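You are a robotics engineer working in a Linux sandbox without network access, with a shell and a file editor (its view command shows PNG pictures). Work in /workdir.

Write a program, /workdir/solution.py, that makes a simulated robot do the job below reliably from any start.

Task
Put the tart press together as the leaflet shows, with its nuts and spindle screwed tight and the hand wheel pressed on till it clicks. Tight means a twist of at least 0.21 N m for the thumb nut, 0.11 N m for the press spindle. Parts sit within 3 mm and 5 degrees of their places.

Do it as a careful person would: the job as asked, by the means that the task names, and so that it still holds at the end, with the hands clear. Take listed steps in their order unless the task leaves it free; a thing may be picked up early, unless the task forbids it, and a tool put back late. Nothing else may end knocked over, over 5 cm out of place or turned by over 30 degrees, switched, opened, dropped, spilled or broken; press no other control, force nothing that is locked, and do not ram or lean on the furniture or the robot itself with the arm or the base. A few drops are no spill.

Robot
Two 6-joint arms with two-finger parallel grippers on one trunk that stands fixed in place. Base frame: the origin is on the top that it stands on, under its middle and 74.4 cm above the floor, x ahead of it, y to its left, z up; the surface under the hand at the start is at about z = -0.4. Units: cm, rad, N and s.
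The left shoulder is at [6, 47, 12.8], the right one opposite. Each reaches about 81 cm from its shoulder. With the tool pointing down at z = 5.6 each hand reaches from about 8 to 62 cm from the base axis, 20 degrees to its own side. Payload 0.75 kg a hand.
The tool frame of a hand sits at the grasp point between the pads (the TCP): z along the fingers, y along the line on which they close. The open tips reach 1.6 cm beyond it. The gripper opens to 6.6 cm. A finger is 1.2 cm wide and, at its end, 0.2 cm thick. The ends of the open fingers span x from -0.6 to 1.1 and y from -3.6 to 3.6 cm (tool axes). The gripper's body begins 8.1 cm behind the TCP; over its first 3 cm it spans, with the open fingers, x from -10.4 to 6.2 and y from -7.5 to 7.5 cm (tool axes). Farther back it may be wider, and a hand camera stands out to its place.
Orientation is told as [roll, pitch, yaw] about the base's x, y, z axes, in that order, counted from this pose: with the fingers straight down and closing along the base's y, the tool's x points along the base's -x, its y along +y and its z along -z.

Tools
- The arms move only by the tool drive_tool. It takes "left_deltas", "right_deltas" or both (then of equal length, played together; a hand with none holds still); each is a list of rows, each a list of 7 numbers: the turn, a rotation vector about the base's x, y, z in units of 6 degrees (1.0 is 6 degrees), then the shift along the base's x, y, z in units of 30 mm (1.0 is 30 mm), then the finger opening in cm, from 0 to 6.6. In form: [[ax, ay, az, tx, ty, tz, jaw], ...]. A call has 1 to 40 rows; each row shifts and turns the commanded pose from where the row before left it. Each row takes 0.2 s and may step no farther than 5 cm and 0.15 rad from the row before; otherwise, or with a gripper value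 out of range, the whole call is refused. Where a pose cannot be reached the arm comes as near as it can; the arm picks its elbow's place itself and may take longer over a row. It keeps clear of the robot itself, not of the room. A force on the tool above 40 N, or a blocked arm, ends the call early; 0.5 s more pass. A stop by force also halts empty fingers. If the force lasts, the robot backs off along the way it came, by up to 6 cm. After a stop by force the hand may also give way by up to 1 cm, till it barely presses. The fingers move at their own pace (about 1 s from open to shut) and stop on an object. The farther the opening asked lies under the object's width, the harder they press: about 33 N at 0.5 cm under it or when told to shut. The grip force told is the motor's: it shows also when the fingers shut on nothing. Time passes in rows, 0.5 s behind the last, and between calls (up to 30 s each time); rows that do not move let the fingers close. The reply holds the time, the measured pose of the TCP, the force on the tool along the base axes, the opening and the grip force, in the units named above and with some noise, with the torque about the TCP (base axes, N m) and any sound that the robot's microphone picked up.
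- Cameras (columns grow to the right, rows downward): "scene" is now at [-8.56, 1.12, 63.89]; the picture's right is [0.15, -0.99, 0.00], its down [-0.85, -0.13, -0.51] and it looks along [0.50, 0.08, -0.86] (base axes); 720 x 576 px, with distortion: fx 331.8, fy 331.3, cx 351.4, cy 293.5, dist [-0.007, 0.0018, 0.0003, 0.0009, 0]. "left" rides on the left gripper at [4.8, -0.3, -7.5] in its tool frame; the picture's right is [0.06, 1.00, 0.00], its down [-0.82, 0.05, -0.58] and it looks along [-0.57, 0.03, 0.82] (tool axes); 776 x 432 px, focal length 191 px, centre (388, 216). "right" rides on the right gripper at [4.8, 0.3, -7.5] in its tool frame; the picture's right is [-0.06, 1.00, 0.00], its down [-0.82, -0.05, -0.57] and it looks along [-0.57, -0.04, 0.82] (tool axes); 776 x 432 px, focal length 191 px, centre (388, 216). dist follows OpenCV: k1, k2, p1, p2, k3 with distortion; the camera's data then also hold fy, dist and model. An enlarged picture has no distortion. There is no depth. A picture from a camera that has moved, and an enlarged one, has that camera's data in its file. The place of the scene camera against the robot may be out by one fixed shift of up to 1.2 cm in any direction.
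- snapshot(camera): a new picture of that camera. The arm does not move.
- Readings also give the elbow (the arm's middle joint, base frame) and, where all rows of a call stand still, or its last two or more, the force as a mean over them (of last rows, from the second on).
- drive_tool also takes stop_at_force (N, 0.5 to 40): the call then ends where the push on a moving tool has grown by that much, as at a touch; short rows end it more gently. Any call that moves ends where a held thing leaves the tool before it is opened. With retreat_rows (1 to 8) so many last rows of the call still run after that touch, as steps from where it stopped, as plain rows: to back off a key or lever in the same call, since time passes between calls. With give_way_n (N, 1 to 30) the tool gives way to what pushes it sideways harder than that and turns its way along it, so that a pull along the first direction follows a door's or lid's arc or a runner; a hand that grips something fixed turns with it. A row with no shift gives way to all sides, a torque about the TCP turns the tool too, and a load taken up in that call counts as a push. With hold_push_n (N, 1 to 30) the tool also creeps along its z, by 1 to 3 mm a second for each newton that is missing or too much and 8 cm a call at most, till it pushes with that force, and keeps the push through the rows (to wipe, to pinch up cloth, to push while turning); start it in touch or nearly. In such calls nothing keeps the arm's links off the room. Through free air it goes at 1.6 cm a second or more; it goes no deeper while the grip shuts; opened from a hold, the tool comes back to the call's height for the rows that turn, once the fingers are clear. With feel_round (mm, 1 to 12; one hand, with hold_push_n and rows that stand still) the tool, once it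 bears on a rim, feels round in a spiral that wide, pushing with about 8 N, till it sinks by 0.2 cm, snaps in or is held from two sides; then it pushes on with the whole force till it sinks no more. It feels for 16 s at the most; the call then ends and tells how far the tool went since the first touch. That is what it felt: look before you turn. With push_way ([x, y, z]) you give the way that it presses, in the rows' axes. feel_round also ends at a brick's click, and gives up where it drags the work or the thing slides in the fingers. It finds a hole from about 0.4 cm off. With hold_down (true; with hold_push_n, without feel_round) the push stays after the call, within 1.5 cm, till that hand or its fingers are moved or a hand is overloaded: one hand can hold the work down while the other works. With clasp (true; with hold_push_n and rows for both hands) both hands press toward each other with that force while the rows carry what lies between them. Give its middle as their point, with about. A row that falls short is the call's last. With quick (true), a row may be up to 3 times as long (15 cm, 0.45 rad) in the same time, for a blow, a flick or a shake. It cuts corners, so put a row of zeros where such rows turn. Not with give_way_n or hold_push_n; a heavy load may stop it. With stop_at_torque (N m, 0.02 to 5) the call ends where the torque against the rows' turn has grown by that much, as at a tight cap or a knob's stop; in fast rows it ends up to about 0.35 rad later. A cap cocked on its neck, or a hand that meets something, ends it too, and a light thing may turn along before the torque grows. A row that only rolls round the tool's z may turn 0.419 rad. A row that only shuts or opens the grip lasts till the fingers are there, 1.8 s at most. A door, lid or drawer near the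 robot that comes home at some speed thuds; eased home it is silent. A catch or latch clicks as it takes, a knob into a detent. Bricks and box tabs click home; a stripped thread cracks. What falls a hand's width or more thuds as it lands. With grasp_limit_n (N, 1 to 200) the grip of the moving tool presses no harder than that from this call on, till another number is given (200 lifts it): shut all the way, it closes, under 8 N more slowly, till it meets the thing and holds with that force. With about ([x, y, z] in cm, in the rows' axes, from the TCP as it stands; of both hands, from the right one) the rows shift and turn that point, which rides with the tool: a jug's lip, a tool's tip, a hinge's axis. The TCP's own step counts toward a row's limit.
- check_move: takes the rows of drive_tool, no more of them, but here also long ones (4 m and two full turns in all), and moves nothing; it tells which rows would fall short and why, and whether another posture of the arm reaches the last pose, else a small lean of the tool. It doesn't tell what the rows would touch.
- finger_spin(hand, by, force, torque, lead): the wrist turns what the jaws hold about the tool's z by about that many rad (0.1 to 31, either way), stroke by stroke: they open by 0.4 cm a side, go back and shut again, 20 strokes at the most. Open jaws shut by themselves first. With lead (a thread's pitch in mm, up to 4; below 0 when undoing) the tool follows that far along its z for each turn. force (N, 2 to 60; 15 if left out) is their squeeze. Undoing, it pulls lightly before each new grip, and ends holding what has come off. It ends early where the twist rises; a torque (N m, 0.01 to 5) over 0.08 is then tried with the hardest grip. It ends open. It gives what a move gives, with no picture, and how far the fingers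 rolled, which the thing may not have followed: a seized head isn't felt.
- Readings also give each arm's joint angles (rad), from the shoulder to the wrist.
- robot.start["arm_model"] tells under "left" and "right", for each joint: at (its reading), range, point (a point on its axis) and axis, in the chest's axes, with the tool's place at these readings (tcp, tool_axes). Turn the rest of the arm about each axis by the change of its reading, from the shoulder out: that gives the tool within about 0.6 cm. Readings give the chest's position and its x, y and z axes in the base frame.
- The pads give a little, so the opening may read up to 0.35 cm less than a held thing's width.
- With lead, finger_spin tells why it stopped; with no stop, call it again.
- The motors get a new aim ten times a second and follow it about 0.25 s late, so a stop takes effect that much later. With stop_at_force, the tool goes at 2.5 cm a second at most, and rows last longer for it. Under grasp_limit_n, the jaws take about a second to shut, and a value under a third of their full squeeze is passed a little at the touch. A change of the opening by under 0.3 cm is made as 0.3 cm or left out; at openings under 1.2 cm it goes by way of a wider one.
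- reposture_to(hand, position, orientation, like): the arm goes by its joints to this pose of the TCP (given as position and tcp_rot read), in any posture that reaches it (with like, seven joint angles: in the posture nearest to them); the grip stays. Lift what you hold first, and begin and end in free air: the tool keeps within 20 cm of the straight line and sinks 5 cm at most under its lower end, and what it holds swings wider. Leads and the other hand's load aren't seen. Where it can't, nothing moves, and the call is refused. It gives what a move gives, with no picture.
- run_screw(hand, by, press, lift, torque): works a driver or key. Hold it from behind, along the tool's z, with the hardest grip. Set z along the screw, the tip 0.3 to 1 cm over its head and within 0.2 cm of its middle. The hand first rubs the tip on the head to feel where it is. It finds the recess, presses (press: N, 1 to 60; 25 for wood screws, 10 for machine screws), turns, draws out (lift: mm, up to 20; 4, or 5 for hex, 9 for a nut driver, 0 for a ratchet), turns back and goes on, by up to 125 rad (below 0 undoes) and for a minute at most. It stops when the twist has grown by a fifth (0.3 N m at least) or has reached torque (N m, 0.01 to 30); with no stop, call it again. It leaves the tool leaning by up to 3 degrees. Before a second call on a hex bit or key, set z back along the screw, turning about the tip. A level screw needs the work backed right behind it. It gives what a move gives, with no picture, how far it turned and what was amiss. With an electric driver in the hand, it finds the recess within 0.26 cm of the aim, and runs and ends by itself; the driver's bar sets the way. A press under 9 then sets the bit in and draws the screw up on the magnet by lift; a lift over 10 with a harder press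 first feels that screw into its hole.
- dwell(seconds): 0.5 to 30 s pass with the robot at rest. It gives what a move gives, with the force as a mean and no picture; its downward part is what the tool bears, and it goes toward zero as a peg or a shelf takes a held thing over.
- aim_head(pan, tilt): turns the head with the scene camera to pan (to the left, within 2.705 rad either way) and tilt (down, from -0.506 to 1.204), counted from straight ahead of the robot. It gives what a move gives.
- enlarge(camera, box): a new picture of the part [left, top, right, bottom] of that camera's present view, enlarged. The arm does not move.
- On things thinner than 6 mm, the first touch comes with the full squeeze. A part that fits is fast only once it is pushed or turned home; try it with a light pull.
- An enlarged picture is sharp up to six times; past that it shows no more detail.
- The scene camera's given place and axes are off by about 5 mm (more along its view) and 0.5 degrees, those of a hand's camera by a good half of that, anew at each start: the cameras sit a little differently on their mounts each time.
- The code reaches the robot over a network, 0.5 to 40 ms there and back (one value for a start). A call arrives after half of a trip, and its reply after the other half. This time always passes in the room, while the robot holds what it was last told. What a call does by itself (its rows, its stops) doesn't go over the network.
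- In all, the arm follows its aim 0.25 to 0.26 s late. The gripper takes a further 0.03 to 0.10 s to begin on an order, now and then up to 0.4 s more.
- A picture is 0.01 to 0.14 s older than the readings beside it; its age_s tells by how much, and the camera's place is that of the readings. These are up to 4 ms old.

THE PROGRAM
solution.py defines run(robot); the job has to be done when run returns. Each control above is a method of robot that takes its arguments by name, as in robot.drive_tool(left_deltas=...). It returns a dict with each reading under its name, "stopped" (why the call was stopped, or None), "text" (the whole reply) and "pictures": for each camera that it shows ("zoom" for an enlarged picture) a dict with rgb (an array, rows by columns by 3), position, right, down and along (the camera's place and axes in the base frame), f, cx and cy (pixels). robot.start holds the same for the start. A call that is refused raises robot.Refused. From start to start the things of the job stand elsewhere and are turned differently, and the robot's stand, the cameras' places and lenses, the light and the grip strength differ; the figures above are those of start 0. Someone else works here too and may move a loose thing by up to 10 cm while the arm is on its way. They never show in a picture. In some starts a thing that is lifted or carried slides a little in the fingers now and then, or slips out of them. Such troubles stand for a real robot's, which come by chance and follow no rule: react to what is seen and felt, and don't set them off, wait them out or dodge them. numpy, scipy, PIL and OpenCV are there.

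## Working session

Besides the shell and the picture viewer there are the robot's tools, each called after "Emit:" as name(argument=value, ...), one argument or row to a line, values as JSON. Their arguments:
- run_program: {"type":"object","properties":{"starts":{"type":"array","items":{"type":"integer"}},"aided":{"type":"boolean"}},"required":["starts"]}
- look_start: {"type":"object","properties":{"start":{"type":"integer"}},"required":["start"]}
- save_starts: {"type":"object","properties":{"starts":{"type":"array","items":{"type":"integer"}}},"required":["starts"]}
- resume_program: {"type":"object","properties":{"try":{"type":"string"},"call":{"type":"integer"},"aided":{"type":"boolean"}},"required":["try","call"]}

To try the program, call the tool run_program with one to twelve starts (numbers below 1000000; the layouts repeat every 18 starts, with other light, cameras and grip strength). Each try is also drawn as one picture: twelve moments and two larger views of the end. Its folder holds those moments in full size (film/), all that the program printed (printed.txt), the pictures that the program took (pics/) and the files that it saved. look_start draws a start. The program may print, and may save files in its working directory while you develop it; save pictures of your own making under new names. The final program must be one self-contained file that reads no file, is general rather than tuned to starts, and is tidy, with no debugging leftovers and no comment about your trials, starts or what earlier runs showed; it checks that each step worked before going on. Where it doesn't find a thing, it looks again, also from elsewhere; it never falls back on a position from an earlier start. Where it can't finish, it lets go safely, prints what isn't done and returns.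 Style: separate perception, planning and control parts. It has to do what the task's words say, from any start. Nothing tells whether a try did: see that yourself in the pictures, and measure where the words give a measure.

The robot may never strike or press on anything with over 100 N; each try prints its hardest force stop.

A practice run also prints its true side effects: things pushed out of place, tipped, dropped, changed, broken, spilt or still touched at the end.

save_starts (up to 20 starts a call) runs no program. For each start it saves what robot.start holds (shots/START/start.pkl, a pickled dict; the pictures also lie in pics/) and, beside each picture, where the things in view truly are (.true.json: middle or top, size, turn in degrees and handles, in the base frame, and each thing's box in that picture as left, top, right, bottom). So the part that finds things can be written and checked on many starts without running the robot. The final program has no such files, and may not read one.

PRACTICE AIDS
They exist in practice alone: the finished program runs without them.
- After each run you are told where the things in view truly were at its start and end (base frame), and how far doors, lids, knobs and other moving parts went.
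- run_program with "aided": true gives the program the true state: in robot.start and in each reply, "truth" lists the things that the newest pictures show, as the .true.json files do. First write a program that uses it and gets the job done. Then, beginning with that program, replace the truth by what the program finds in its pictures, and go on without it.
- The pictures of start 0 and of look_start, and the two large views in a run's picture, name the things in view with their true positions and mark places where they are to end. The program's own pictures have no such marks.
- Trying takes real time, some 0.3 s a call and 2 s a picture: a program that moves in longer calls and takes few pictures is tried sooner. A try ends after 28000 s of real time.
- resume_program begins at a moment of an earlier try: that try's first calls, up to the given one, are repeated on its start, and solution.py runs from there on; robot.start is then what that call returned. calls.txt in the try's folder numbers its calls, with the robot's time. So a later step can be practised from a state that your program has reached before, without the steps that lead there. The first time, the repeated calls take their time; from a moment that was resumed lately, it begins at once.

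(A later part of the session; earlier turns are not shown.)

```bash
cd /workdir; cat src/k_task.py
```

```text
# ======================================================================
# The job
# ======================================================================

# A step of the leaflet: the part, its places along the base, and the kind of thing that guides it.  Then the heights
# of its foot: when it is home, where it meets its guide, from where it comes straight down, and how far above home
# it ends for the time being, because the hand can go no lower or its thread begins.  Then the force that sends it
# home, and the twist that makes it tight.
Step = collections.namedtuple("Step", "kind places guide foot entry clear gap push twist", defaults=(0.0, TOUCH, 0.0))
STEPS = (Step("peg", SEATS, "base", 2.2, 2.8, 2.8, push=FIRM_PUSH),
         Step("die", SEATS, "peg", 2.8, 4.0, 5.4, push=18),
         Step("tin", SEATS, "die", 4.02, 4.6, 5.4, gap=0.45),
         Step("spring", PILLARS, "base", 2.18, SHOULDER_TOP, STUD_TOP, gap=1.0),
         Step("plate", (0,), "base", 9.2, SHOULDER_TOP, STUD_TOP),
         Step("bush", PILLARS, "base", 9.2, SHOULDER_TOP, STUD_TOP, push=FIRM_PUSH),
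         Step("punch", SEATS, "plate", 6.88, 8.9, 10.4),
         Step("bar", (0,), "punch", 11.4, 12.4, 12.4),
         Step("bridge", (0,), "base", SHOULDER_TOP, STUD_TOP, STUD_TOP),
         Step("nut", PILLARS, "base", 15.65, STUD_TOP, STUD_TOP, gap=0.75, twist=0.21),
         Step("spindle", (0,), "bridge", 12.68, 16.45, 16.45, gap=1.09, twist=0.11),
         Step("wheel", (0,), "spindle", 18.5, 19.7, 19.7, push=FIRM_PUSH))
# The spindle lies on its side, and is stood in the block so that it can be gripped along its axis.
STAND_UP = Step("spindle", (0,), "block", 0.45, 2.9, 2.9)


class Fitter(Worker):
    """Takes parts and puts them in their places."""

    CLEARLY = 0.62

    # ---- taking

    def sees(self, hand, thing, *spreads):
        """Looks closely at a thing, allowing for each of the spreads in turn till it is seen."""
        for spread in spreads:
            before = thing.local
            self.world.loosen(thing, np.multiply(spread, (1, 1, 1, 1, 1, thing.local[2, 2] < 0.9 or not thing.shape.round)))
            middle = carried(self.world.pose(thing), thing.shape.middle)
            if self.look(hand, [thing], 1.6 if thing.shape.bound < 4 else 1.15, middle).get(thing, 0) > self.CLEARLY:
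                return True
            thing.local = before
        return False

    def lose(self, thing, reason):
        self.world.forget(thing)
        self.in_doubt = True
        raise Setback(f"the {thing.kind} {reason}")

    def reach_for(self, thing, choice, rise=PICK_RISE):
        """Brings the open fingers down round a thing."""
        hand, world = self.hands[choice.hand], self.world
        hand.jaw = openings(thing.kind)[1]
        relative = inverse(world.pose(thing)) @ choice.tool
        self.travel(hand, raised(choice.tool, rise))
        if not self.sees(hand, thing, (0.15, 0.15, 0, 0, 0, 0.02)):
            self.lose(thing, "isn't where it was")
        if self.in_doubt:
            raise Setback(f"something near the {thing.kind} has moved")
        if self.descend(hand, world.pose(thing) @ relative, UP, 0.0) > 0.3:
            self.lose(thing, "isn't free to be gripped")
        return hand

    def squeeze(self, hand, thing, force):
        hand.set_jaw(0.0, force)
        if not -0.6 < hand.opening - GRIPS[thing.kind].width < 0.25:
            self.lose(thing, "was missed by the fingers")

    def grip(self, thing, choice):
        hand, world = self.reach_for(thing, choice), self.world
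        self.squeeze(hand, thing, GRIPS[thing.kind].force)
        held = inverse(hand.tool) @ world.pose(thing)
        held[1, 3] -= carried(held, UP * GRIPS[thing.kind].height)[1]
        world.put(thing, hand.name, hand.tool @ held, (0.08, 0.04, 0.05, 0.02, 0.02, 0.02))
        return hand

    def take(self, thing, choice):
        hand = self.grip(thing, choice)
        self.glide(hand, raised(hand.tool, PICK_RISE))
        self.check_hold(hand)

    def check_hold(self, hand):
        """Finds how the held thing sits in the fingers."""
        if not self.sees(hand, hand.load, (0.1, 0.02, 0.1, 0.01, 0.04, 0.01), (0.4, 0.03, 0.4, 0.02, 0.15, 0.02)):
            raise Setback(f"the {hand.load.kind} can't be made out in the fingers")

    # ---- putting down

    def tool_for(self, hand, frame):
        """The pose of the tool that puts what it holds at a pose, with the least turn."""
        thing = hand.load
        now = self.world.pose(thing)
        if thing.shape.round:
            frame = pose(frame[:3, 3], turn_between(now[:3, 2], frame[:3, 2]) @ now[:3, :3])
        elif frame[:3, 0] @ now[:3, 0] < 0:
            frame = frame @ upright((0, 0, 0), np.pi)
        return frame @ inverse(thing.local)

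    def bring_over(self, hand, goal):
        """Carries the held thing to where it can come straight down on a goal."""
        thing = hand.load
        for _ in range(3):
            held, gap = thing.local, max(goal.gap, 0.2)
            choice = Planner(self.world, thing).placing(hand.name, held, goal._replace(gap=gap))
            if choice.cost == np.inf:
                raise Setback(f"the {thing.kind} can't be put down as it is held")
            self.travel(hand, raised(choice.tool, goal.rise - gap))
            self.check_hold(hand)
            if np.abs(carried(held, thing.shape.skin) - carried(thing.local, thing.shape.skin)).max() < 0.4:
                return

    def insert(self, hand, step, x):
        """Lines the held thing up just above the height at which it meets its guide, and lowers it."""
        thing, entry = hand.load, step.entry - step.foot
        lowest = step.gap if step.gap and not step.twist else step.gap - 0.6
        for attempt in range(4):
            self.descend(hand, self.tool_for(hand, self.goal(step, x).pose), thing.local[:3, 3], entry + 0.9)
            self.check_hold(hand)
            tool, foot = self.tool_for(hand, self.goal(step, x).pose), thing.local[:3, 3]
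            if np.abs(hand.miss(tool, foot) * (4, 4, 0, 40, 40, 50)).max() > 1:
                self.glide(hand, raised(tool, entry + 1.6))
                self.glide(hand, raised(tool, entry + 1.0))
            self.descend(hand, tool, foot, entry)
            height = self.descend(hand, tool, foot, lowest, 0.0, TOUCH + 5 * attempt)
            if step.push > TOUCH and height < entry - 0.1:
                height = self.descend(hand, tool, foot, lowest, 0.0, step.push)
            self.world.loosen(self.holder(step), (0.08, 0.08, 0, 0, 0, 0.008))
            if height - step.gap < 0.25:
                return
            self.glide(hand, raised(hand.tool, entry + 1.6 - height), free=False)
        raise Setback(f"the {thing.kind} doesn't go home")

    def withdraw(self, hand, thing):
        """Takes the hand off a thing, and looks where that rests."""
        hand.relax()
        hand.set_jaw(openings(thing.kind)[1])
        self.glide(hand, raised(hand.tool, PICK_RISE))
        near = (0.1, 0.1, 0.25, 0.03, 0.03, 0.02) if thing.holder else (0.2, 0.2, 0.01, 0.003, 0.003, 0.04)
        if not self.sees(hand, thing, near, 4 * np.array(near)):
            self.lose(thing, "isn't where it was put")

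    def release(self, hand, holder, frame):
        thing = hand.load
        self.world.put(thing, holder, self.tool_for(hand, frame) @ thing.local, np.zeros(6))
        self.withdraw(hand, thing)

    def press(self, thing, choice):
        """Presses a push fit home with the fingertips."""
        hand, grip = self.hands[choice.hand], GRIPS[thing.kind]
        top = thing.shape.height - grip.height + grip.depth
        hand.jaw = 1.0 if thing.kind == "peg" else 2.2
        self.travel(hand, raised(choice.tool, PICK_RISE))
        self.look(hand)
        self.descend(hand, choice.tool, UP, top + 0.2)
        self.descend(hand, choice.tool, UP, top - 1.5, 0.0, FIRM_PUSH + 2)
        self.glide(hand, raised(hand.tool, 1.0), free=False)
        self.withdraw(hand, thing)

    def put_down(self, hand, stop):
        self.bring_over(hand, stop)
        if self.in_doubt:
            raise Setback("something on the table has moved")
        self.descend(hand, self.tool_for(hand, stop.pose), hand.load.local[:3, 3], 0.6)
        self.descend(hand, self.tool_for(hand, stop.pose), hand.load.local[:3, 3], -0.8, 0.0)
        self.release(hand, None, stop.pose)

    # ---- screwing

    def regrip(self, hand, thing, roll, force):
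        """Lets go of a part on its thread, turns the last joint to an angle, and grips the part again."""
        hand.set_jaw(openings(thing.kind)[1])
        hand.roll(roll)
        if not self.sees(hand, thing, (0, 0, 0.15, 0, 0, 0), (0.05, 0.05, 0.4, 0.03, 0.03, 0)):
            self.lose(thing, "has left its thread")
        self.squeeze(hand, thing, force)

    def tighten(self, hand, thing, twist):
        """Turns a seated part on with a firm grip.  Tells whether it came to bear the twist, with some to spare."""
        self.regrip(hand, thing, -0.5, 200)
        for i in itertools.count():
            hand.roll(hand.aim[5] + (0.06 if i > 3 and hand.twist < 0.07 else 0.1 * twist))
            if hand.twist > 1.35 * twist + 0.05 or hand.aim[5] > 0.7:
                return hand.aim[5] <= 0.7

    def screw(self, thing, step):
        """Runs a part down its thread with a grip so light that it slips once the part is seated, and tightens it."""
        world = self.world
        choice = Planner(world, thing).spinning(world.pose(thing))
        offset = (choice.tool - world.pose(thing))[:3, 3]
        hand = self.reach_for(thing, choice, SPIN_RISE)
        for _ in range(50):
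            first, last = self.room(hand, [thing]).rolls(hand.angles, openings(thing.kind)[1])
            self.regrip(hand, thing, first, 8)
            shift = (world.pose(thing)[:3, 3] + offset - hand.tool[:3, 3] - 0.1 * UP) * (0.3, 0.3, 0.6)
            near = thing.local[2, 3] < step.foot + 0.25
            seated = 0.09 if near else 0.15
            for angle in np.linspace(first, last, 5 if near else 2)[1:]:
                hand.roll(angle, shift * (not near))
                if hand.twist > seated:
                    break
            if hand.twist > seated and self.tighten(hand, thing, step.twist):
                hand.set_jaw(openings(thing.kind)[1])
                self.glide(hand, raised(hand.tool, SPIN_RISE))
                return
        raise Setback(f"the {thing.kind} turns without end")

    # ---- the leaflet's steps

    def holder(self, step):
        return self.world.block if step is STAND_UP else self.world.base

    def goal(self, step, x):
        """Where a part belongs, given where its guides truly are."""
        offsets = [thing.local[:2, 3] - (thing.place, 0) for thing in self.world.of_kind(step.guide)
                   if thing.place is not None and abs(thing.place - x) < 4]
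        place = np.r_[np.mean(offsets or [(0, 0)], 0) + (x, 0), step.foot]
        return Goal(self.world.pose(self.holder(step)) @ pose(place), step.clear - step.foot + 2.0, step.gap,
                    1.25 if step is STAND_UP else 0.45)

    def fit(self, hand, step, x):
        self.bring_over(hand, self.goal(step, x))
        self.insert(hand, step, x)
        self.release(hand, self.holder(step), raised(self.goal(step, x).pose, step.gap * bool(step.twist)))
        if step.clear == STUD_TOP:
            self.glide(hand, raised(hand.tool, max(STUD_TOP + 3 - hand.tool[2, 3], 0)))

    def finish(self, thing, step, x):
        """Screws or presses home a part that is on its guide, and checks that it sits in its place."""
        def unclicked():
            return step.kind == "wheel" and not any(hand.clicks for hand in self.hands.values())

        if step.twist:
            self.screw(thing, step)
        elif step.push == FIRM_PUSH and (thing.local[2, 3] > step.foot + 0.15 or unclicked()):
            self.press(thing, Planner(self.world, thing).first_grasp(self.world.pose(thing), self.goal(step, x)))
        turn = 0.0 if thing.shape.round else wrapped(yaw_of(thing.local), np.pi)
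        if (np.linalg.norm(thing.local[:3, 3] - (x, 0, step.foot)) < 0.3 and not unclicked()
                and max(angle_between(thing.local[:3, 2], UP), abs(turn)) < np.radians(5)):
            thing.place = x

    def part_for(self, step, x):
        """The part that is in hand, or else the free one nearest to a place."""
        if self.in_doubt:
            self.take_stock()
        world, place = self.world, self.goal(step, x).pose[:3, 3]
        things = [thing for thing in world.of_kind(step.kind) if thing.known and thing.place is None]
        if not things or not world.base.known:
            self.in_doubt = True
            raise Setback(f"no {step.kind if world.base.known else 'base'} is to be seen")
        return min(things, key=lambda thing: (thing.holder not in HANDS, flat_distance(world.pose(thing)[:3, 3], place)))

    def move(self, thing, step, x):
        """Takes a part to its place, or to a stop on the way there."""
        if step.kind == "spindle" and abs(thing.local[2, 2]) < 0.87:
            step = STAND_UP
        planner, goal = Planner(self.world, thing), self.goal(step, x)
        if thing.holder not in HANDS:
            self.take(thing, planner.first_grasp(self.world.pose(thing), goal))
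        hand = self.hands[thing.holder]
        stop = planner.next_stop(hand.name, thing.local, goal)
        if stop is goal:
            self.fit(hand, step, x)
        else:
            thing.stopovers += 1
            self.put_down(hand, stop)

    def advance(self, step, x):
        """Does the next thing that brings a part toward a place."""
        def on_guide():
            return (thing.holder is self.world.base and flat_distance(thing.local[:3, 3], (x, 0)) < 0.3
                    and thing.local[2, 3] < step.entry + 0.1 and thing.local[2, 2] > 0.985)

        thing = self.part_for(step, x)
        if not on_guide() or not (step.twist or step.push == FIRM_PUSH):
            self.move(thing, step, x)
        if on_guide():
            self.finish(thing, step, x)
        if thing.holder is self.world.base and thing.place is None:
            raise Setback(f"the {thing.kind} doesn't sit in its place")

    def recover(self):
        """Frees the hands after a setback."""
        for hand in self.hands.values():
            if hand.load:
                hand.call("dwell", seconds=1.5)
                if hand.opening < 0.5 * GRIPS[hand.load.kind].width:
                    self.world.forget(hand.load)
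                    self.in_doubt = True
            if not hand.load and hand.jaw == 0:
                hand.relax()
                hand.set_jaw(min(hand.opening + 1.3, 6.6))
            if hand.tool[2, 3] < STUD_TOP + 5:
                self.glide(hand, raised(hand.tool, 2.0))

    def is_done(self, step, x):
        return any(thing.place == x for thing in self.world.of_kind(step.kind))

    def accomplish(self, step, x):
        self.world.mishaps.clear()
        for hand in self.hands.values():
            hand.clicks = 0
        for _ in range(14):
            if self.is_done(step, x):
                return
            try:
                self.advance(step, x)
            except (Setback, self.robot.Refused) as setback:
                print(f"Setback: {setback}.")
                self.world.mishaps.append(self.last_goal)
                with contextlib.suppress(Setback, self.robot.Refused):
                    self.recover()

    def assemble(self):
        for step in STEPS:
            for x in step.places:
                self.accomplish(step, x)
                if not self.is_done(step, x):
                    return

    def stand_back(self):
        """Puts down whatever is still held and takes the hands clear."""
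        for hand in sorted(self.hands.values(), key=lambda hand: not hand.load) * 2:
            with contextlib.suppress(Setback, self.robot.Refused):
                if hand.load:
                    self.put_down(hand, Planner(self.world, hand.load).any_stop(hand.name))
                self.park(hand)


def run(robot):
    fitter = Fitter(robot)
    fitter.get_ready()
    fitter.assemble()
    fitter.stand_back()
    undone = [step.kind for step in STEPS for x in step.places if not fitter.is_done(step, x)]
    print("Not fitted: " + ", ".join(undone) + "." if undone else "The press is put together.")
```

```bash
cd /workdir; cat src/h_plan.py
```

```text
# ======================================================================
# Planning
# ======================================================================

# A thing's place; from what height above it the thing comes straight down; how far above it the fingers let go;
# how far the tool may lean.
Goal = collections.namedtuple("Goal", "pose rise gap tilt")
Choice = collections.namedtuple("Choice", "cost hand tool")
NO_CHOICE = Choice(np.inf, None, None)
PICK_RISE, SPIN_RISE = 3.5, 1.6
JOINT_LEVERS = np.array([45, 45, 35, 20, 20, 10])


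def cheapest(choices):
    return min(choices, key=lambda choice: choice.cost, default=NO_CHOICE)


def steps_between(start, end):
    twist = twist_between(start, end)
    count = 1 + int(np.linalg.norm(twist * (1, 1, 1, 20, 20, 20)))
    return [nudged(start, twist * (i + 1) / count) for i in range(count)]


def length_of(way):
    return np.linalg.norm(np.diff(way, axis=0) * JOINT_LEVERS, axis=1).sum()


def box_points(low, high, spacing):
    return np.array(list(itertools.product(*[np.linspace(a, b, 2 + int((b - a) / spacing)) for a, b in zip(low, high)])))


def box_gaps(beyond):
    """Signed distances from a box, given how far points lie beyond its sides."""
    return np.linalg.norm(np.maximum(beyond, 0), axis=-1) + np.minimum(beyond.max(-1), 0)


def body_gap(points):
    boxes = np.array(BODY_BOXES)[:, :, None]
    return box_gaps(np.maximum(boxes[:, 0] - points, points - boxes[:, 1])).min(initial=np.inf)


def finger_gap(points, narrowest, widest):
    x, y, z = points.T
    back, front, inner, outer = (np.interp(-z, -FINGER_SECTIONS[:, 0], column) for column in FINGER_SECTIONS.T[1:])
    beyond = [np.maximum(back - x, x - front), np.maximum(narrowest / 2 + inner - abs(y), abs(y) - widest / 2 - outer),
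              np.maximum(z - FINGER_SECTIONS[0, 0], FINGER_SECTIONS[-1, 0] - z)]
    return box_gaps(np.stack(beyond, 1)).min(initial=np.inf)


class Room:
    """What one arm has to keep clear of, and the ways that it can take."""

    HULL = np.concatenate([box_points(*box, 4.0) for box in BODY_BOXES])
    TRUNK = np.concatenate([box_points(*box, 1.5) for box in TRUNK_BOXES])
    PEDESTAL = Lathe([(7.0, 0), (7.0, 9), (5.5, 16), (0, 16)]).skin(1.5)
    LEAST_BEND = 0.3

    def __init__(self, world, hand, ignored=()):
        self.hand, self.arm, self.heights, self.mishaps = hand, world.kinematics(hand), world.heights, world.mishaps
        self.points = np.concatenate(
            [carried(world.pose(thing), thing.shape.skin) for thing in world.known()
             if thing not in ignored and thing.holder not in HANDS]
            + [self.TRUNK] + [self.PEDESTAL + arm.shoulder * (1, 1, 0) for arm in world.arms.values()])
        self.tree = cKDTree(self.points)
        self.wide_heights = cv2.dilate(self.heights, disc(3))
        self.limits = world.arms[hand].limits + (0.06, -0.06)
        self.limits[2, 0], self.limits[4, 0] = world.arms[hand].kink + self.LEAST_BEND, 0.3
        self.limits[3] = (-2.2, 2.2)

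    def solve(self, tool, margin=0.0):
        angles = self.arm.solve(tool)
        if angles is not None and within(angles, self.limits[:, 0] + margin, self.limits[:, 1] - margin):
            return angles
        return None

    def hand_gap(self, tool, narrowest, widest):
        points = carried(inverse(tool), self.points)
        points = points[within(points, (-14, -10, -19), (9, 10, 4))]
        hull, tips = carried(tool, self.HULL), carried(tool, np.concatenate(finger_pieces(widest)))
        return min(body_gap(points) - 0.2, finger_gap(points, narrowest, widest),
                   (hull[:, 2] - self.heights[map_index(hull)]).min() - 0.6,
                   (tips[:, 2] - self.heights[map_index(tips)]).min() * 10, 2.0)

    def arm_gap(self, angles):
        shoulder, _, elbow, wrist = self.arm.joints(angles)[:4]
        line = np.concatenate([np.linspace((shoulder + elbow) / 2, elbow, 5), np.linspace(elbow, wrist, 11)])
        return min(self.tree.query(line, distance_upper_bound=8)[0].min() - 3.8,
                   (line[:, 2] - self.wide_heights[map_index(line)]).min() - 3.5,
                   body_gap(carried(inverse(self.arm.forward(angles)), line[:-3])) - 2.6, 2.0)

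    def load_gap(self, frame, shape):
        points = carried(frame, shape.skin[::4])
        return min(self.tree.query(points, distance_upper_bound=3)[0].min() - 0.3,
                   (points[:, 2] - self.heights[map_index(points)]).min())

    def cost(self, tool, rise, narrowest, widest):
        """How awkward it is to come straight down to a pose of the tool; infinite if that cannot be done."""
        ends = [self.solve(tool, 0.04), self.solve(raised(tool, rise), 0.02)]
        if ends[0] is None or ends[1] is None or np.abs(ends[0] - ends[1]).max() > 1.2:
            return np.inf
        gap = self.hand_gap(tool, narrowest, widest)
        if gap < 0.08 or min(self.arm_gap(angles) for angles in ends) < 0.3:
            return np.inf
        margins = np.minimum(np.min(ends, 0) - self.limits[:, 0], self.limits[:, 1] - np.max(ends, 0))
        return (0.3 / max(self.hand_gap(raised(tool, 1.0), narrowest, widest), 0.08) + 0.02 / gap
                + (0.05 / (margins + 0.03)).sum() + 2.0 * max(0.45 - (np.min(ends, 0) - self.limits[:, 0])[2], 0)
                + 0.1 * abs(ends[0][3]) + 0.03 * abs(ends[0][5])
                + sum(0.8 * np.exp(-3 * ((ends[1] - angles) ** 2).sum()) for angles in self.mishaps))

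    def rolls(self, angles, opening):
        """The ends of the free turn of the last joint."""
        def is_free(roll):
            rolled = np.r_[angles[:5], roll]
            return min(self.hand_gap(raised(self.arm.forward(rolled), 1.0), opening, opening), self.arm_gap(rolled)) > 0.5

        return [[angles[5], *itertools.takewhile(is_free, np.linspace(angles[5], end, 30)[1:])][-1] for end in (-2.6, 2.6)]

    def line(self, start, end):
        """Angles along a straight line between two poses of the tool, as far as it can be followed."""
        steps = (self.solve(tool, -0.05) for tool in steps_between(start, end))
        return list(itertools.takewhile(lambda angles: angles is not None, steps))

    def posture(self, bearing, reach, height, yaw=0.0, tilt=0.0):
        """A pose of the tool, told from the shoulder."""
        place = self.arm.shoulder * (1, 1, 0) + about_z(bearing) @ (reach, 0, height)
        return pose(place, about_z(bearing) @ about_y(-tilt) @ about_z(yaw) @ FINGERS_DOWN)


class Router:
    """Finds a free way between two sets of angles, as the corners of straight lines in the joints."""

    def __init__(self, room, start, end, opening, load):
        self.room, self.opening, self.load = room, opening, load
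        self.ends = [(angles, self.gap(angles)) for angles in (start, end)]
        self.is_free = functools.lru_cache(maxsize=None)(self._is_free)

    def gap(self, angles):
        room, tool = self.room, self.room.arm.forward(angles)
        return min(room.hand_gap(tool, self.opening, self.opening), room.arm_gap(angles) + 1.0,
                   room.load_gap(tool @ self.load.local, self.load.shape) if self.load else np.inf)

    def _is_free(self, a, b):
        """Whether a line keeps a good gap, which may shrink toward that at the way's ends."""
        steps = np.linspace(b, a, 3 + int(length_of([a, b]) / 2))
        return all(self.gap(steps[i]) >= min([1.5] + [gap - 0.1 + 0.12 * length_of([steps[i], at]) for at, gap in self.ends])
                   for i in sorted(range(len(steps)), key=lambda i: i % 4))

    def is_open(self, way):
        return all(self.is_free(tuple(a), tuple(b)) for a, b in zip(way, way[1:]))

    def ways_up(self, angles):
        """The plain ways from a posture into the open: straight up, and on to postures high over the table."""
        room, tool = self.room, self.room.arm.forward(angles)
        reach = flat_distance(tool[:3, 3], room.arm.shoulder)
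        lifts = [room.solve(raised(tool, height - tool[2, 3])) for height in (14, 22, 29) if height > tool[2, 3] + 1]
        hubs = [room.solve(room.posture(angles[0], hub, height))
                for hub, height in ((np.clip(reach - 4, 22, 48), 24), (np.clip(reach - 8, 26, 42), 32), (24, 24))]
        lifts = [lift for lift in lifts if lift is not None and np.abs(lift - angles).max() < 2]
        hubs = [np.r_[hub[:5], roll] for hub in hubs if hub is not None for roll in (angles[5], 0)]
        return ([[angles]] + [[angles, stop] for stop in lifts + hubs]
                + [[angles, lift, hub] for lift in lifts[-2:] for hub in hubs])

    def grope(self, angles, dice):
        """A way of random steps that leads higher and into more room."""
        way = [angles]
        for _ in range(dice.integers(1, 5)):
            steps = np.clip(way[-1] + dice.normal(0, 1, (60, 6)) * dice.uniform(1, 5, (60, 1)) / JOINT_LEVERS,
                            *self.room.limits.T)
            steps = sorted(steps, key=lambda step: -self.room.arm.forward(step)[2, 3] - 5 * self.gap(step))
            way += itertools.islice((step for step in steps if self.is_open([way[-1], step])), 1)
        return way

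    def route(self):
        dice, stems = np.random.default_rng(len(self.room.mishaps)), [[angles] for angles, _ in self.ends]
        outs, backs = [], []
        for _ in range(8):
            for ways, stem in zip((outs, backs), stems):
                ways += [stem[:-1] + way for way in self.ways_up(stem[-1])]
            pairs = sorted(itertools.product(outs, backs), key=lambda pair: length_of(pair[0] + pair[1][::-1]))
            for out, back in pairs:
                if self.is_open(out) and self.is_open(back) and self.is_open([out[-1], back[-1]]):
                    return out[1:] + back[::-1]
            for ways in (outs, backs):
                ways[:] = [way for way in ways if dice.random() < 0.4 and self.is_open(way)]
            stems = [self.grope(angles, dice) for angles, _ in self.ends]
        raise Setback(f"there is no free way for the {self.room.hand} arm")


def openings(kind):
    """The opening of the fingers on a part, and as they come and go."""
    return GRIPS[kind].width, min(GRIPS[kind].width + 1.3, 6.6)


def spins(shape, frame, step):
    """The turns about its own axis after which a thing offers the same sides to level fingers."""
    if not shape.round:
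        return np.array([0, np.pi])
    if abs(frame[2, 2]) < 0.9:
        return np.arctan2(frame[2, 1], frame[2, 0]) + np.add.outer((0, np.pi), (0, 0.2, -0.2, 0.4, -0.4)).ravel()
    return np.arange(0, 2 * np.pi, step)


def grasp(kind, frame, tilt, along=0.0):
    """The tool's pose that grips a thing across its y axis, leaning by tilt about that axis."""
    grip = GRIPS[kind]
    pad = np.array([0.0 if kind in SCREWED and abs(tilt) < 0.25 else 0.25, 0, FINGER_SECTIONS[0, 0] - grip.depth])
    tool = frame @ pose((along, 0, grip.height), about_y(tilt) @ FINGERS_DOWN) @ pose(-pad)
    return raised(tool, max(0.0, 0.18 - carried(tool, np.concatenate(finger_pieces(grip.width)))[:, 2].min()))


class Planner:
    """Chooses hands, grasps and stopovers that bring one thing to its goal."""

    def __init__(self, world, thing):
        self.thing, self.bare = thing, world.bare
        self.rooms = {hand: Room(world, hand, [thing]) for hand in HANDS}
        self.fair_cost = 2.9 + 2 * thing.stopovers + 2.2 * (thing.kind == "spindle")

    def taking(self, hand, frame, tilt, along=0.0):
        kind, shape = self.thing.kind, self.thing.shape
        tools = [grasp(kind, frame @ upright((0, 0, 0), spin), tilt, along) for spin in spins(shape, frame, 0.17)]
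        return cheapest(Choice(self.rooms[hand].cost(tool, PICK_RISE, *openings(kind)) + 2 * abs(tool[2, 1]), hand, tool)
                        for tool in tools)

    def placing(self, hand, held, goal):
        """The best pose of the tool in which to let go of the thing, held as it is."""
        tools = [raised(goal.pose, goal.gap) @ upright((0, 0, 0), spin) @ inverse(held)
                 for spin in spins(self.thing.shape, np.eye(4), 0.085)]
        return cheapest(Choice(self.rooms[hand].cost(tool, goal.rise - goal.gap, *openings(self.thing.kind)), hand, tool)
                        for tool in tools if abs(tool[2, 1]) < 0.3)

    def direct(self, frame, goal, hands=HANDS):
        """The best grasp with which the thing goes from a pose to its goal in one move."""
        best = NO_CHOICE
        for tilt, hand in itertools.product(np.radians([0, 12, -12, 24, -24, 36, -36, 45, -45, 54, -54, 63, -63]), hands):
            if abs(tilt) > goal.tilt or 3 * abs(tilt) + 1 > best.cost:
                break
            taking = self.taking(hand, frame, tilt)
            if taking.cost < best.cost:
                cost = taking.cost + self.placing(hand, inverse(taking.tool) @ frame, goal).cost + 3 * abs(tilt)
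                best = cheapest([best, taking._replace(cost=cost)])
        return best

    def spots(self, hand, goal):
        """Free places on the table, first those that lie well for this hand and for the one nearest to the goal."""
        shoulders = [self.rooms[hand].arm.shoulder,
                     min((room.arm.shoulder for room in self.rooms.values()),
                         key=lambda shoulder: flat_distance(shoulder, goal.pose[:3, 3]))]
        free = self.bare.copy()
        free[map_index(self.rooms[hand].points)] = False
        space = cv2.distanceTransform(free.astype(np.uint8), cv2.DIST_L2, 5)
        costs = (2.0 * np.maximum(15 - np.linalg.norm(MAP_CELLS, axis=2), 0) + np.maximum(8 - MAP_CELLS[..., 0], 0)
                 - 2.0 * np.minimum(space, self.thing.shape.bound + 4))
        for shoulder in shoulders:
            costs += np.maximum(np.abs(np.linalg.norm((MAP_CELLS - shoulder)[..., :2], axis=2) - 40) - 7, 0)
        costs[space < min(self.thing.shape.radius, 4) + 2.5] = np.inf
        for _ in range(14):
            best = np.unravel_index(np.argmin(costs), MAP_SIZE)
            if np.isfinite(costs[best]):
                yield MAP_CELLS[best]
                costs[np.linalg.norm(MAP_CELLS - MAP_CELLS[best], axis=2) < 6] = np.inf

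    def stopover(self, hand, held, goal, rest, most_cost):
        """A place on the table for a held thing.  If it rests there as laid out, it can be taken on to its goal."""
        shape, room = self.thing.shape, self.rooms[hand]
        standing = rest[2, 2] > 0.99
        yaws = [0.0] if shape.round and standing else np.arange(0, np.pi * (2 - standing), np.pi / 6)
        for spot, yaw in itertools.product(self.spots(hand, goal), yaws):
            stop = Goal(upright(spot, yaw) @ rest, PICK_RISE, 0.0, np.pi)
            skin = carried(stop.pose, shape.skin)
            if (self.bare[map_index(skin)].all() and room.tree.query(skin, distance_upper_bound=2)[0].min() > 1.5
                    and self.placing(hand, held, stop._replace(gap=0.2)).cost < 2.5
                    and (rest is not shape.rests[0] or not most_cost or self.direct(stop.pose, goal).cost < most_cost)):
                return stop
        return None

    def indirect(self, frame, goal, most_cost):
        """A grasp that brings the thing to a stopover: nearer to its goal, or nearer to upright."""
        shape = self.thing.shape
        lean = angle_between(frame[:3, 2], UP)
        tilts = np.radians(np.arange(-180, 180, 9))
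        alongs = (0.0,) if shape.round else (0.0, -2.0, 2.0, -4.0, 4.0)
        takings = [(abs(tilt), choice._replace(cost=choice.cost + 0.5 * abs(along)))
                   for tilt, along, hand in itertools.product(tilts[np.abs(np.abs(tilts) - lean) < 1.1], alongs, HANDS)
                   for choice in [self.taking(hand, frame, tilt, along)] if choice.cost < np.inf]
        for rest in shape.rests:
            next_lean = angle_between(rest[:3, 2], UP)
            fitting = [choice._replace(cost=choice.cost + 2 * max(abs(tilt - lean), abs(tilt - next_lean)))
                       for tilt, choice in takings if abs(tilt - next_lean) < 1.1]
            if rest is shape.rests[0] or next_lean < lean - 0.8:
                for choice in sorted(fitting, key=lambda choice: choice.cost)[:6 if most_cost == np.inf else 2]:
                    if self.stopover(choice.hand, inverse(choice.tool) @ frame, goal, rest, most_cost):
                        return choice
        return None

    def first_grasp(self, frame, goal):
        """The grasp to begin with: for a single move, unless that is awkward and a stopover is to be had."""
        choice = self.direct(frame, goal)
        if choice.cost > self.fair_cost:
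            choice = self.indirect(frame, goal, choice.cost - 0.8) or choice
        if choice.cost == np.inf:
            raise Setback(f"no grasp suits the {self.thing.kind}")
        return choice

    def next_stop(self, hand, held, goal):
        """Where a held thing goes next: to its goal, or to a stopover."""
        tilt, rests = angle_between(held[:3, 2], -UP), self.thing.shape.rests
        cost = self.placing(hand, held, goal._replace(gap=max(goal.gap, 0.2))).cost + 3 * tilt
        if tilt > goal.tilt + 0.15:
            cost = np.inf
        if cost > self.fair_cost - 0.4:
            for rest in rests if cost == np.inf else rests[:1]:
                stop = self.stopover(hand, held, goal, rest, cost - 0.4)
                if stop:
                    return stop
        if cost == np.inf:
            raise Setback(f"there is no place for the {self.thing.kind} as it is held")
        return goal

    def any_stop(self, hand):
        """Some place on the table near the hand for what it holds."""
        near = Goal(pose(self.rooms[hand].arm.shoulder), 0, 0, 0)
        for rest in self.thing.shape.rests:
            stop = self.stopover(hand, self.thing.local, near, rest, None)
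            if stop:
                return stop
        raise Setback(f"there is no place for the {self.thing.kind}")

    def spinning(self, frame):
        """The grasp from which the last joint turns a part on its thread; it leans only as far as the reach asks."""
        choices = []
        for (hand, room), lean in itertools.product(self.rooms.items(), np.radians(np.arange(13))):
            way = frame[:3, 3] - room.arm.shoulder
            tool = grasp(self.thing.kind, upright(frame[:3, 3] + UP * 1.5 * lean, np.arctan2(way[1], way[0])), -lean)
            choices.append(Choice(room.cost(tool, SPIN_RISE, *openings(self.thing.kind)) + 12 * lean, hand, tool))
        if cheapest(choices).cost == np.inf:
            raise Setback(f"no hand can turn the {self.thing.kind}")
        return cheapest(choices)
```

```bash
cd /workdir; cat src/i_control.py src/j_work.py
```

```text
# ======================================================================
# Control
# ======================================================================

class Hand:
    """Drives one arm.  Its joints sag and stick, so each is aimed past its goal by as much as it will lag."""

    # The lags of the joints while their angles fall and while they rise, and what gravity's lever adds to them.
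    LAGS = np.array([(-2.0, -2.1, -11.5, -1.4, -6.0, -2.0), (2.0, 7.7, 2.5, 1.4, 2.0, 2.0)]) * 1e-3
    SAGS = np.array([(0, -34.5, 0, -11, -4, 0), (0, -10.6, 0, -11, -4, 0)]) * 1e-3

    def __init__(self, robot, world, name):
        self.robot, self.world, self.name, self.arm = robot, world, name, world.arms[name]
        self.aim, self.jaw = self.angles + self.lags(self.angles).mean(0), min(self.opening, 6.6)
        self.reply, self.moves, self.clicks = robot.start, 0, 0

    @property
    def angles(self):
        return self.world.angles[self.name]

    @property
    def opening(self):
        return self.world.openings[self.name]

    @property
    def tool(self):
        return self.world.pose(self.name)

    @property
    def load(self):
        return next((thing for thing in self.world.known() if thing.holder == self.name), None)

    @property
    def push(self):
        """The upward force on the tool, less the share of the false radial force that a stretched arm shows."""
        outward, _, upward = self.reply[self.name + "_ft_force"] @ about_z(self.angles[0])
        return upward - 0.2 * max(outward - 10, 0)

    @property
    def twist(self):
        """The torque with which the hand turns a thing clockwise about the vertical."""
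        return self.reply[self.name + "_wrist_torque"][2]

    def lags(self, angles):
        return self.LAGS + self.SAGS * self.arm.levers(angles)

    def call(self, control, **arguments):
        self.reply = getattr(self.robot, control)(**arguments)
        self.clicks += any(word in str(self.reply.get("heard")) for word in ("click", "snap"))
        for hand in HANDS:
            self.world.arm_moved(hand, self.world.arms[hand].read(self.reply), self.reply[hand + "_grip_width"])
        return self.reply

    def play(self, aims, most_turn=0.148, **options):
        """Plays a row for each set of angles.  Tells why the arm was stopped, if it was."""
        rows, tools = [], [self.arm.forward(aim) for aim in [self.aim, *aims]]
        for a, b in zip(tools, tools[1:]):
            turn, shift = rotation_vector(b[:3, :3] @ a[:3, :3].T), (b - a)[:3, 3]
            parts = 1 + int(max(np.linalg.norm(turn) / most_turn, np.linalg.norm(shift) / 4.95))
            rows += [[*map(float, np.r_[turn / np.radians(6), shift / 3] / parts), float(self.jaw)]] * parts
        self.aim = np.array(aims[-1])
        for first in range(0, len(rows), 40):
            stopped = self.call("drive_tool", **{self.name + "_deltas": rows[first:first + 40]}, **options)["stopped"]
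            if stopped:
                self.aim, self.moves = self.angles + np.clip(0, *self.lags(self.angles)), 0
                return stopped
        return None

    def send(self, aims, **options):
        stopped = self.play(aims, **options)
        if stopped:
            raise Setback(f"the {self.name} arm was {stopped}")

    def follow(self, corners, pace=1.0, free=True):
        """Goes through sets of angles.  In free air, where the joints end up shows where their aim truly is."""
        start = self.angles
        low, high = self.lags(start)
        aims, rising, last = [], np.clip((self.aim - start - low) / (high - low), 0, 1), start
        for angles in self._timed(np.array([start, *corners]), pace):
            moving = np.abs(angles - last) > 3e-4
            rising, last = np.where(moving, angles > last, rising), np.where(moving, angles, last)
            low, high = self.lags(angles)
            aims.append(angles + low + rising * (high - low))
        self.send(aims + aims[-1:])
        if free:
            off = np.linalg.norm(twist_between(*map(self.arm.forward, (self.angles, corners[-1]))) * (1, 1, 1, 20, 20, 20))
            lag = self.aim - self.angles
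            due = np.where(np.abs(self.angles - start) > 1e-3, low + rising * (high - low), np.clip(lag, low, high))
            self.moves = 1 + self.moves * (off < 1.5)
            self.aim += (due - lag) / min(self.moves, 4)
            if off > 3.0:
                raise Setback(f"the {self.name} arm ended {off:.0f} cm off")

    def _timed(self, corners, pace):
        """The angles at which each row ends, for a smooth start and stop."""
        dense = np.vstack([corners[:1]] + [np.linspace(a, b, 2 + int(np.abs(b - a).max() / 0.05))[1:]
                                          for a, b in zip(corners, corners[1:])])
        tools = [self.arm.forward(angles) for angles in dense]
        twists = np.array([twist_between(a, b) for a, b in zip(tools, tools[1:])])
        lengths = np.max([np.linalg.norm(twists[:, :3], axis=1) / 4.2, np.linalg.norm(twists[:, 3:], axis=1) / 0.135,
                          np.abs(np.diff(dense, axis=0)).max(1) / 0.16], 0) / pace
        stretched = np.abs(np.diff(dense[:, 1:3], axis=0)).max(1) / (0.16 * np.clip(dense[1:, 2] - self.arm.kink, 0.3, 2) ** 2)
        clock = np.r_[0, np.cumsum(np.maximum(lengths, stretched) + 1e-9)]
        count = int(np.ceil(clock[-1] + min(clock[-1], 1.6)))
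        speeds = np.minimum(1, np.minimum(0.5 + 0.5 * np.arange(count), 0.25 + 0.4 * np.arange(count)[::-1]))
        times = np.cumsum(speeds) / speeds.sum() * clock[-1]
        return np.array([np.interp(times, clock, column) for column in dense.T]).T

    def miss(self, goal, point):
        """How far a point of the tool is from where a goal puts it, and the turn that is left."""
        tool = self.tool
        return np.r_[carried(goal, point) - carried(tool, point), rotation_vector(goal[:3, :3] @ tool[:3, :3].T)]

    def _shifted_aim(self, shift, turn=0.0):
        aim = self.arm.forward(self.aim)
        angles = self.arm.solve(pose(aim[:3, 3] + shift, about_z(turn) @ aim[:3, :3]))
        if angles is None:
            raise Setback(f"the {self.name} arm reaches no farther")
        return angles

    def nudge(self, shift, turn=0.0):
        """Shifts the aim a little and turns it about the vertical, which is finer than aiming the joints anew."""
        self.send([self._shifted_aim(shift, turn)] * 2)

    def roll(self, angle, shift=0.0):
        """Turns the last joint to an angle while the aim shifts a little."""
        end = np.r_[self._shifted_aim(shift)[:5], angle]
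        self.send(np.linspace(self.aim, end, 2 + int(abs(angle - self.aim[5]) / 0.39))[1:], most_turn=0.41)

    def relax(self):
        """Takes the strain off the joints."""
        low, high = self.lags(self.angles)
        if not within(self.aim - self.angles, low - 0.003, high + 0.003):
            self.send([self.angles + (low + high) / 2])

    def set_jaw(self, opening, force=200):
        self.jaw = opening
        self.send([self.aim] * 2, grasp_limit_n=force)


# ======================================================================
# Looking and moving about
# ======================================================================

# Readings of the upward force that tell a touch from the joints' friction, and that send a push fit home.
TOUCH, FIRM_PUSH = 11.0, 32.0


class Worker:
    """Moves the hands about the table and keeps the world's estimate up to date."""

    HEAD = {"pan": 0.3, "tilt": 1.02}
    REST_BEARINGS = {"left": -2.45, "right": 2.45}
    STAGES = (("leaflet",), ("base",), ("peg", "die", "spring", "plate", "bush", "punch", "bar", "bridge", "nut", "wheel"),
              ("tin", "block"), ("spindle",))

    def __init__(self, robot):
        self.robot, self.world = robot, World(robot.start)
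        self.hands = {name: Hand(robot, self.world, name) for name in HANDS}
        self.in_doubt, self.last_goal, self.overview = False, None, None

    # ---- moving

    def room(self, hand, ignored=()):
        return Room(self.world, hand.name, ignored)

    def rest_angles(self, hand):
        room = self.room(hand)
        return room.solve(room.posture(self.REST_BEARINGS[hand.name], 30, 23))

    def park(self, hand):
        if np.abs(hand.angles - self.rest_angles(hand)).max() > 0.3:
            self.go(hand, self.rest_angles(hand))

    def go(self, hand, angles):
        if angles is None:
            raise Setback(f"the {hand.name} arm doesn't reach")
        self.last_goal = angles
        hand.follow(Router(self.room(hand), hand.angles, angles, hand.opening, hand.load).route(), 0.75 if hand.load else 1.0)

    def travel(self, hand, tool):
        for other in self.hands.values():
            if other is not hand:
                self.park(other)
        self.go(hand, self.room(hand).solve(tool, -0.04))

    def glide(self, hand, tool, free=True):
        corners = self.room(hand).line(hand.tool, tool)
        if corners:
            hand.follow(corners, 0.3, free)

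    def descend(self, hand, tool, point, height, steer=0.7, firmest=TOUCH):
        """Brings a point of the tool down to a height over where a pose puts it, or till it is borne by a force.
        On the way it steers by a share of its error.  Tells the height reached."""
        miss, lag, clicks = hand.miss(tool, point), 0.0, hand.clicks
        for i in range(80):
            left = -miss[2] - height
            if left < 0.08 or lag > 3.0 or hand.clicks > clicks or hand.push > (firmest if lag else max(firmest, 20)):
                break
            if left > (1.6 if i or not steer else 1.0) and hand.push < TOUCH:
                stride = max(left - 1.1, 0.6) if steer else min(left - 1.1, 1.3)
                self.glide(hand, raised(tool, -miss[2] - stride), steer > 0)
            else:
                stride = 0.2 if hand.push > 25 else 0.28 if lag else min(left, 0.28)
                hand.nudge((*steer * miss[:2], -stride), steer * miss[5] * (abs(miss[5]) > 0.006))
            before, miss = miss, hand.miss(tool, point)
            sunk = miss[2] - before[2]
            lag = lag + stride - sunk if sunk < 0.6 * stride else 0.0
        return -miss[2]

    # ---- looking

    def picture(self, hand, zoom=1.0, at=None):
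        if zoom == 1:
            return Picture(hand.name, self.robot.snapshot(camera=hand.name)["pictures"][hand.name])
        whole = Picture(hand.name, self.robot.start["pictures"][hand.name])
        size = whole.size / zoom
        corner = np.clip(whole.pixels(carried(inverse(self.world.camera(whole)), at)) - size / 2, 0, whole.size - size)
        box = [int(n) for n in np.r_[corner, corner + size]]
        return Picture(hand.name, self.robot.enlarge(camera=hand.name, box=box)["pictures"]["zoom"])

    def scene_picture(self):
        whole, tiles = Picture("scene", self.robot.start["pictures"]["scene"]), []
        size = np.minimum(np.array([0.78, 0.66]) * whole.focal, whole.size * (0.343, 0.4))
        for place in itertools.product((-1.48, -0.5, 0.48), (-0.99, -0.01)):
            corner = np.clip(whole.size / 2 + size * place, 0, whole.size - size)
            box = [int(n) for n in np.r_[corner, corner + size]]
            tiles.append(self.robot.enlarge(camera="scene", box=box)["pictures"]["zoom"])
        return Picture("scene", joined(tiles))

    def look(self, hand, focus=(), zoom=1.0, at=None):
        """Fits the things on the table, then the press, then each thing in focus.  Tells how well each was seen."""
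        picture, world = self.picture(hand, zoom, at), self.world
        world.cover_robot(picture)
        others = [thing for thing in world.known() if thing not in focus and thing.holder not in HANDS]
        press = [thing for thing in others if world.base in (thing, thing.holder)]
        seen = {}
        for group in [[thing for thing in others if thing not in press], press] + [[thing] for thing in focus]:
            seen.update(world.fit(picture, group))
        self.note_absences(picture, {thing: seen[thing] for thing in others if thing in seen})
        return seen

    def note_absences(self, picture, seen):
        """Forgets the loose things that a picture ought to show plainly, but doesn't."""
        for thing, met in seen.items():
            if met < World.SEEN and thing.holder is None and thing.kind != "leaflet":
                share = self.world.shown_edges(picture, thing.shape, self.world.pose(thing), thing)[1]
                distance = np.linalg.norm((self.world.pose(thing) - self.world.camera(picture))[:3, 3])
                if share > 0.6 and thing.shape.bound * picture.focal / distance > 10:
                    self.world.forget(thing)
                    self.in_doubt = True

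    def detect(self, picture, toppled=False):
        """Looks in a picture for the things whose places aren't known."""
        def rests_of(kind):
            return SHAPES[kind].rests if toppled else SHAPES[kind].rests[:1]

        self.world.cover_robot(picture)
        view = View(self.world, picture)
        for kinds in self.STAGES:
            missing = [thing for thing in self.world.things if thing.kind in kinds and not thing.known]
            found = view.find(missing, rests_of) if missing else {}
            for thing, find in found.items():
                lying = 0.05 * (find.pose[2, 2] < 0.9)
                frame = find.pose if lying else upright(find.pose[:3, 3], yaw_of(find.pose))
                self.world.put(thing, None, frame, (10, 10, lying, lying, lying, 0.3 * (lying or not thing.shape.round)))
            self.world.fit(picture, list(found), search=False, most=len(found))
        return view

    def survey(self):
        """Looks over the whole table from the head."""
        for hand in self.hands.values():
            if not hand.load:
                self.park(hand)
        picture = self.scene_picture()
        self.world.cover_robot(picture)
        loose = [thing for thing in self.world.known() if thing.holder is None]
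        self.note_absences(picture, self.world.fit(picture, loose, most=len(loose)))
        self.detect(picture)
        self.overview = self.detect(picture, toppled=bool(loose))
        self.world.heights, self.world.bare = self.overview.terrain()

    def calibrate(self, hand):
        """Learns the arm's errors from a few different views of the table."""
        places = [self.world.pose(thing)[:3, 3] for thing in self.world.known()]
        way = np.median(places, 0) - hand.arm.shoulder
        for i, (bearing, *posture) in enumerate(((0, 30, 26, 0, 0), (0.25, 42, 24, 0.9, 0.1), (-0.25, 42, 24, -0.9, 0.3),
                                                 (0, 28, 22, 0, -0.25), (0.1, 47, 23, 0.3, 0.15))):
            with contextlib.suppress(Setback):
                self.travel(hand, self.room(hand).posture(np.arctan2(way[1], way[0]) + bearing, *posture))
                picture = self.picture(hand)
                if i == 0:
                    self.world.fit_fingers(picture)
                self.world.cover_robot(picture)
                self.world.fit(picture, self.world.known(), most=14)

    def search(self, toppled=False):
        """Looks for missing things from the hands, where the head cannot see."""
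        for name, bearing, reach in (("left", 1.0, 18), ("left", 0.2, 45), ("left", 1.6, 20), ("left", 0.2, 20),
                                     ("left", -0.6, 45), ("left", -1.2, 25), ("right", 0.2, 20), ("right", 0.8, 45),
                                     ("right", 1.4, 25)):
            if all(thing.known for thing in self.world.things):
                return
            hand = self.hands[name]
            with contextlib.suppress(Setback):
                self.travel(hand, self.room(hand).posture(bearing, reach, 22))
                self.look(hand)
                self.detect(self.picture(hand), toppled)
                self.world.heights, self.world.bare = self.overview.terrain()

    def take_stock(self):
        self.survey()
        self.search(toppled=True)
        self.in_doubt = False

    def get_ready(self):
        for hand in self.hands.values():
            room = self.room(hand)
            hand.follow([room.solve(room.posture(hand.angles[0], 28, 29)), self.rest_angles(hand)])
        self.robot.aim_head(**self.HEAD)
        self.survey()
        for hand in reversed(self.hands.values()):
            self.calibrate(hand)
        self.search()
```

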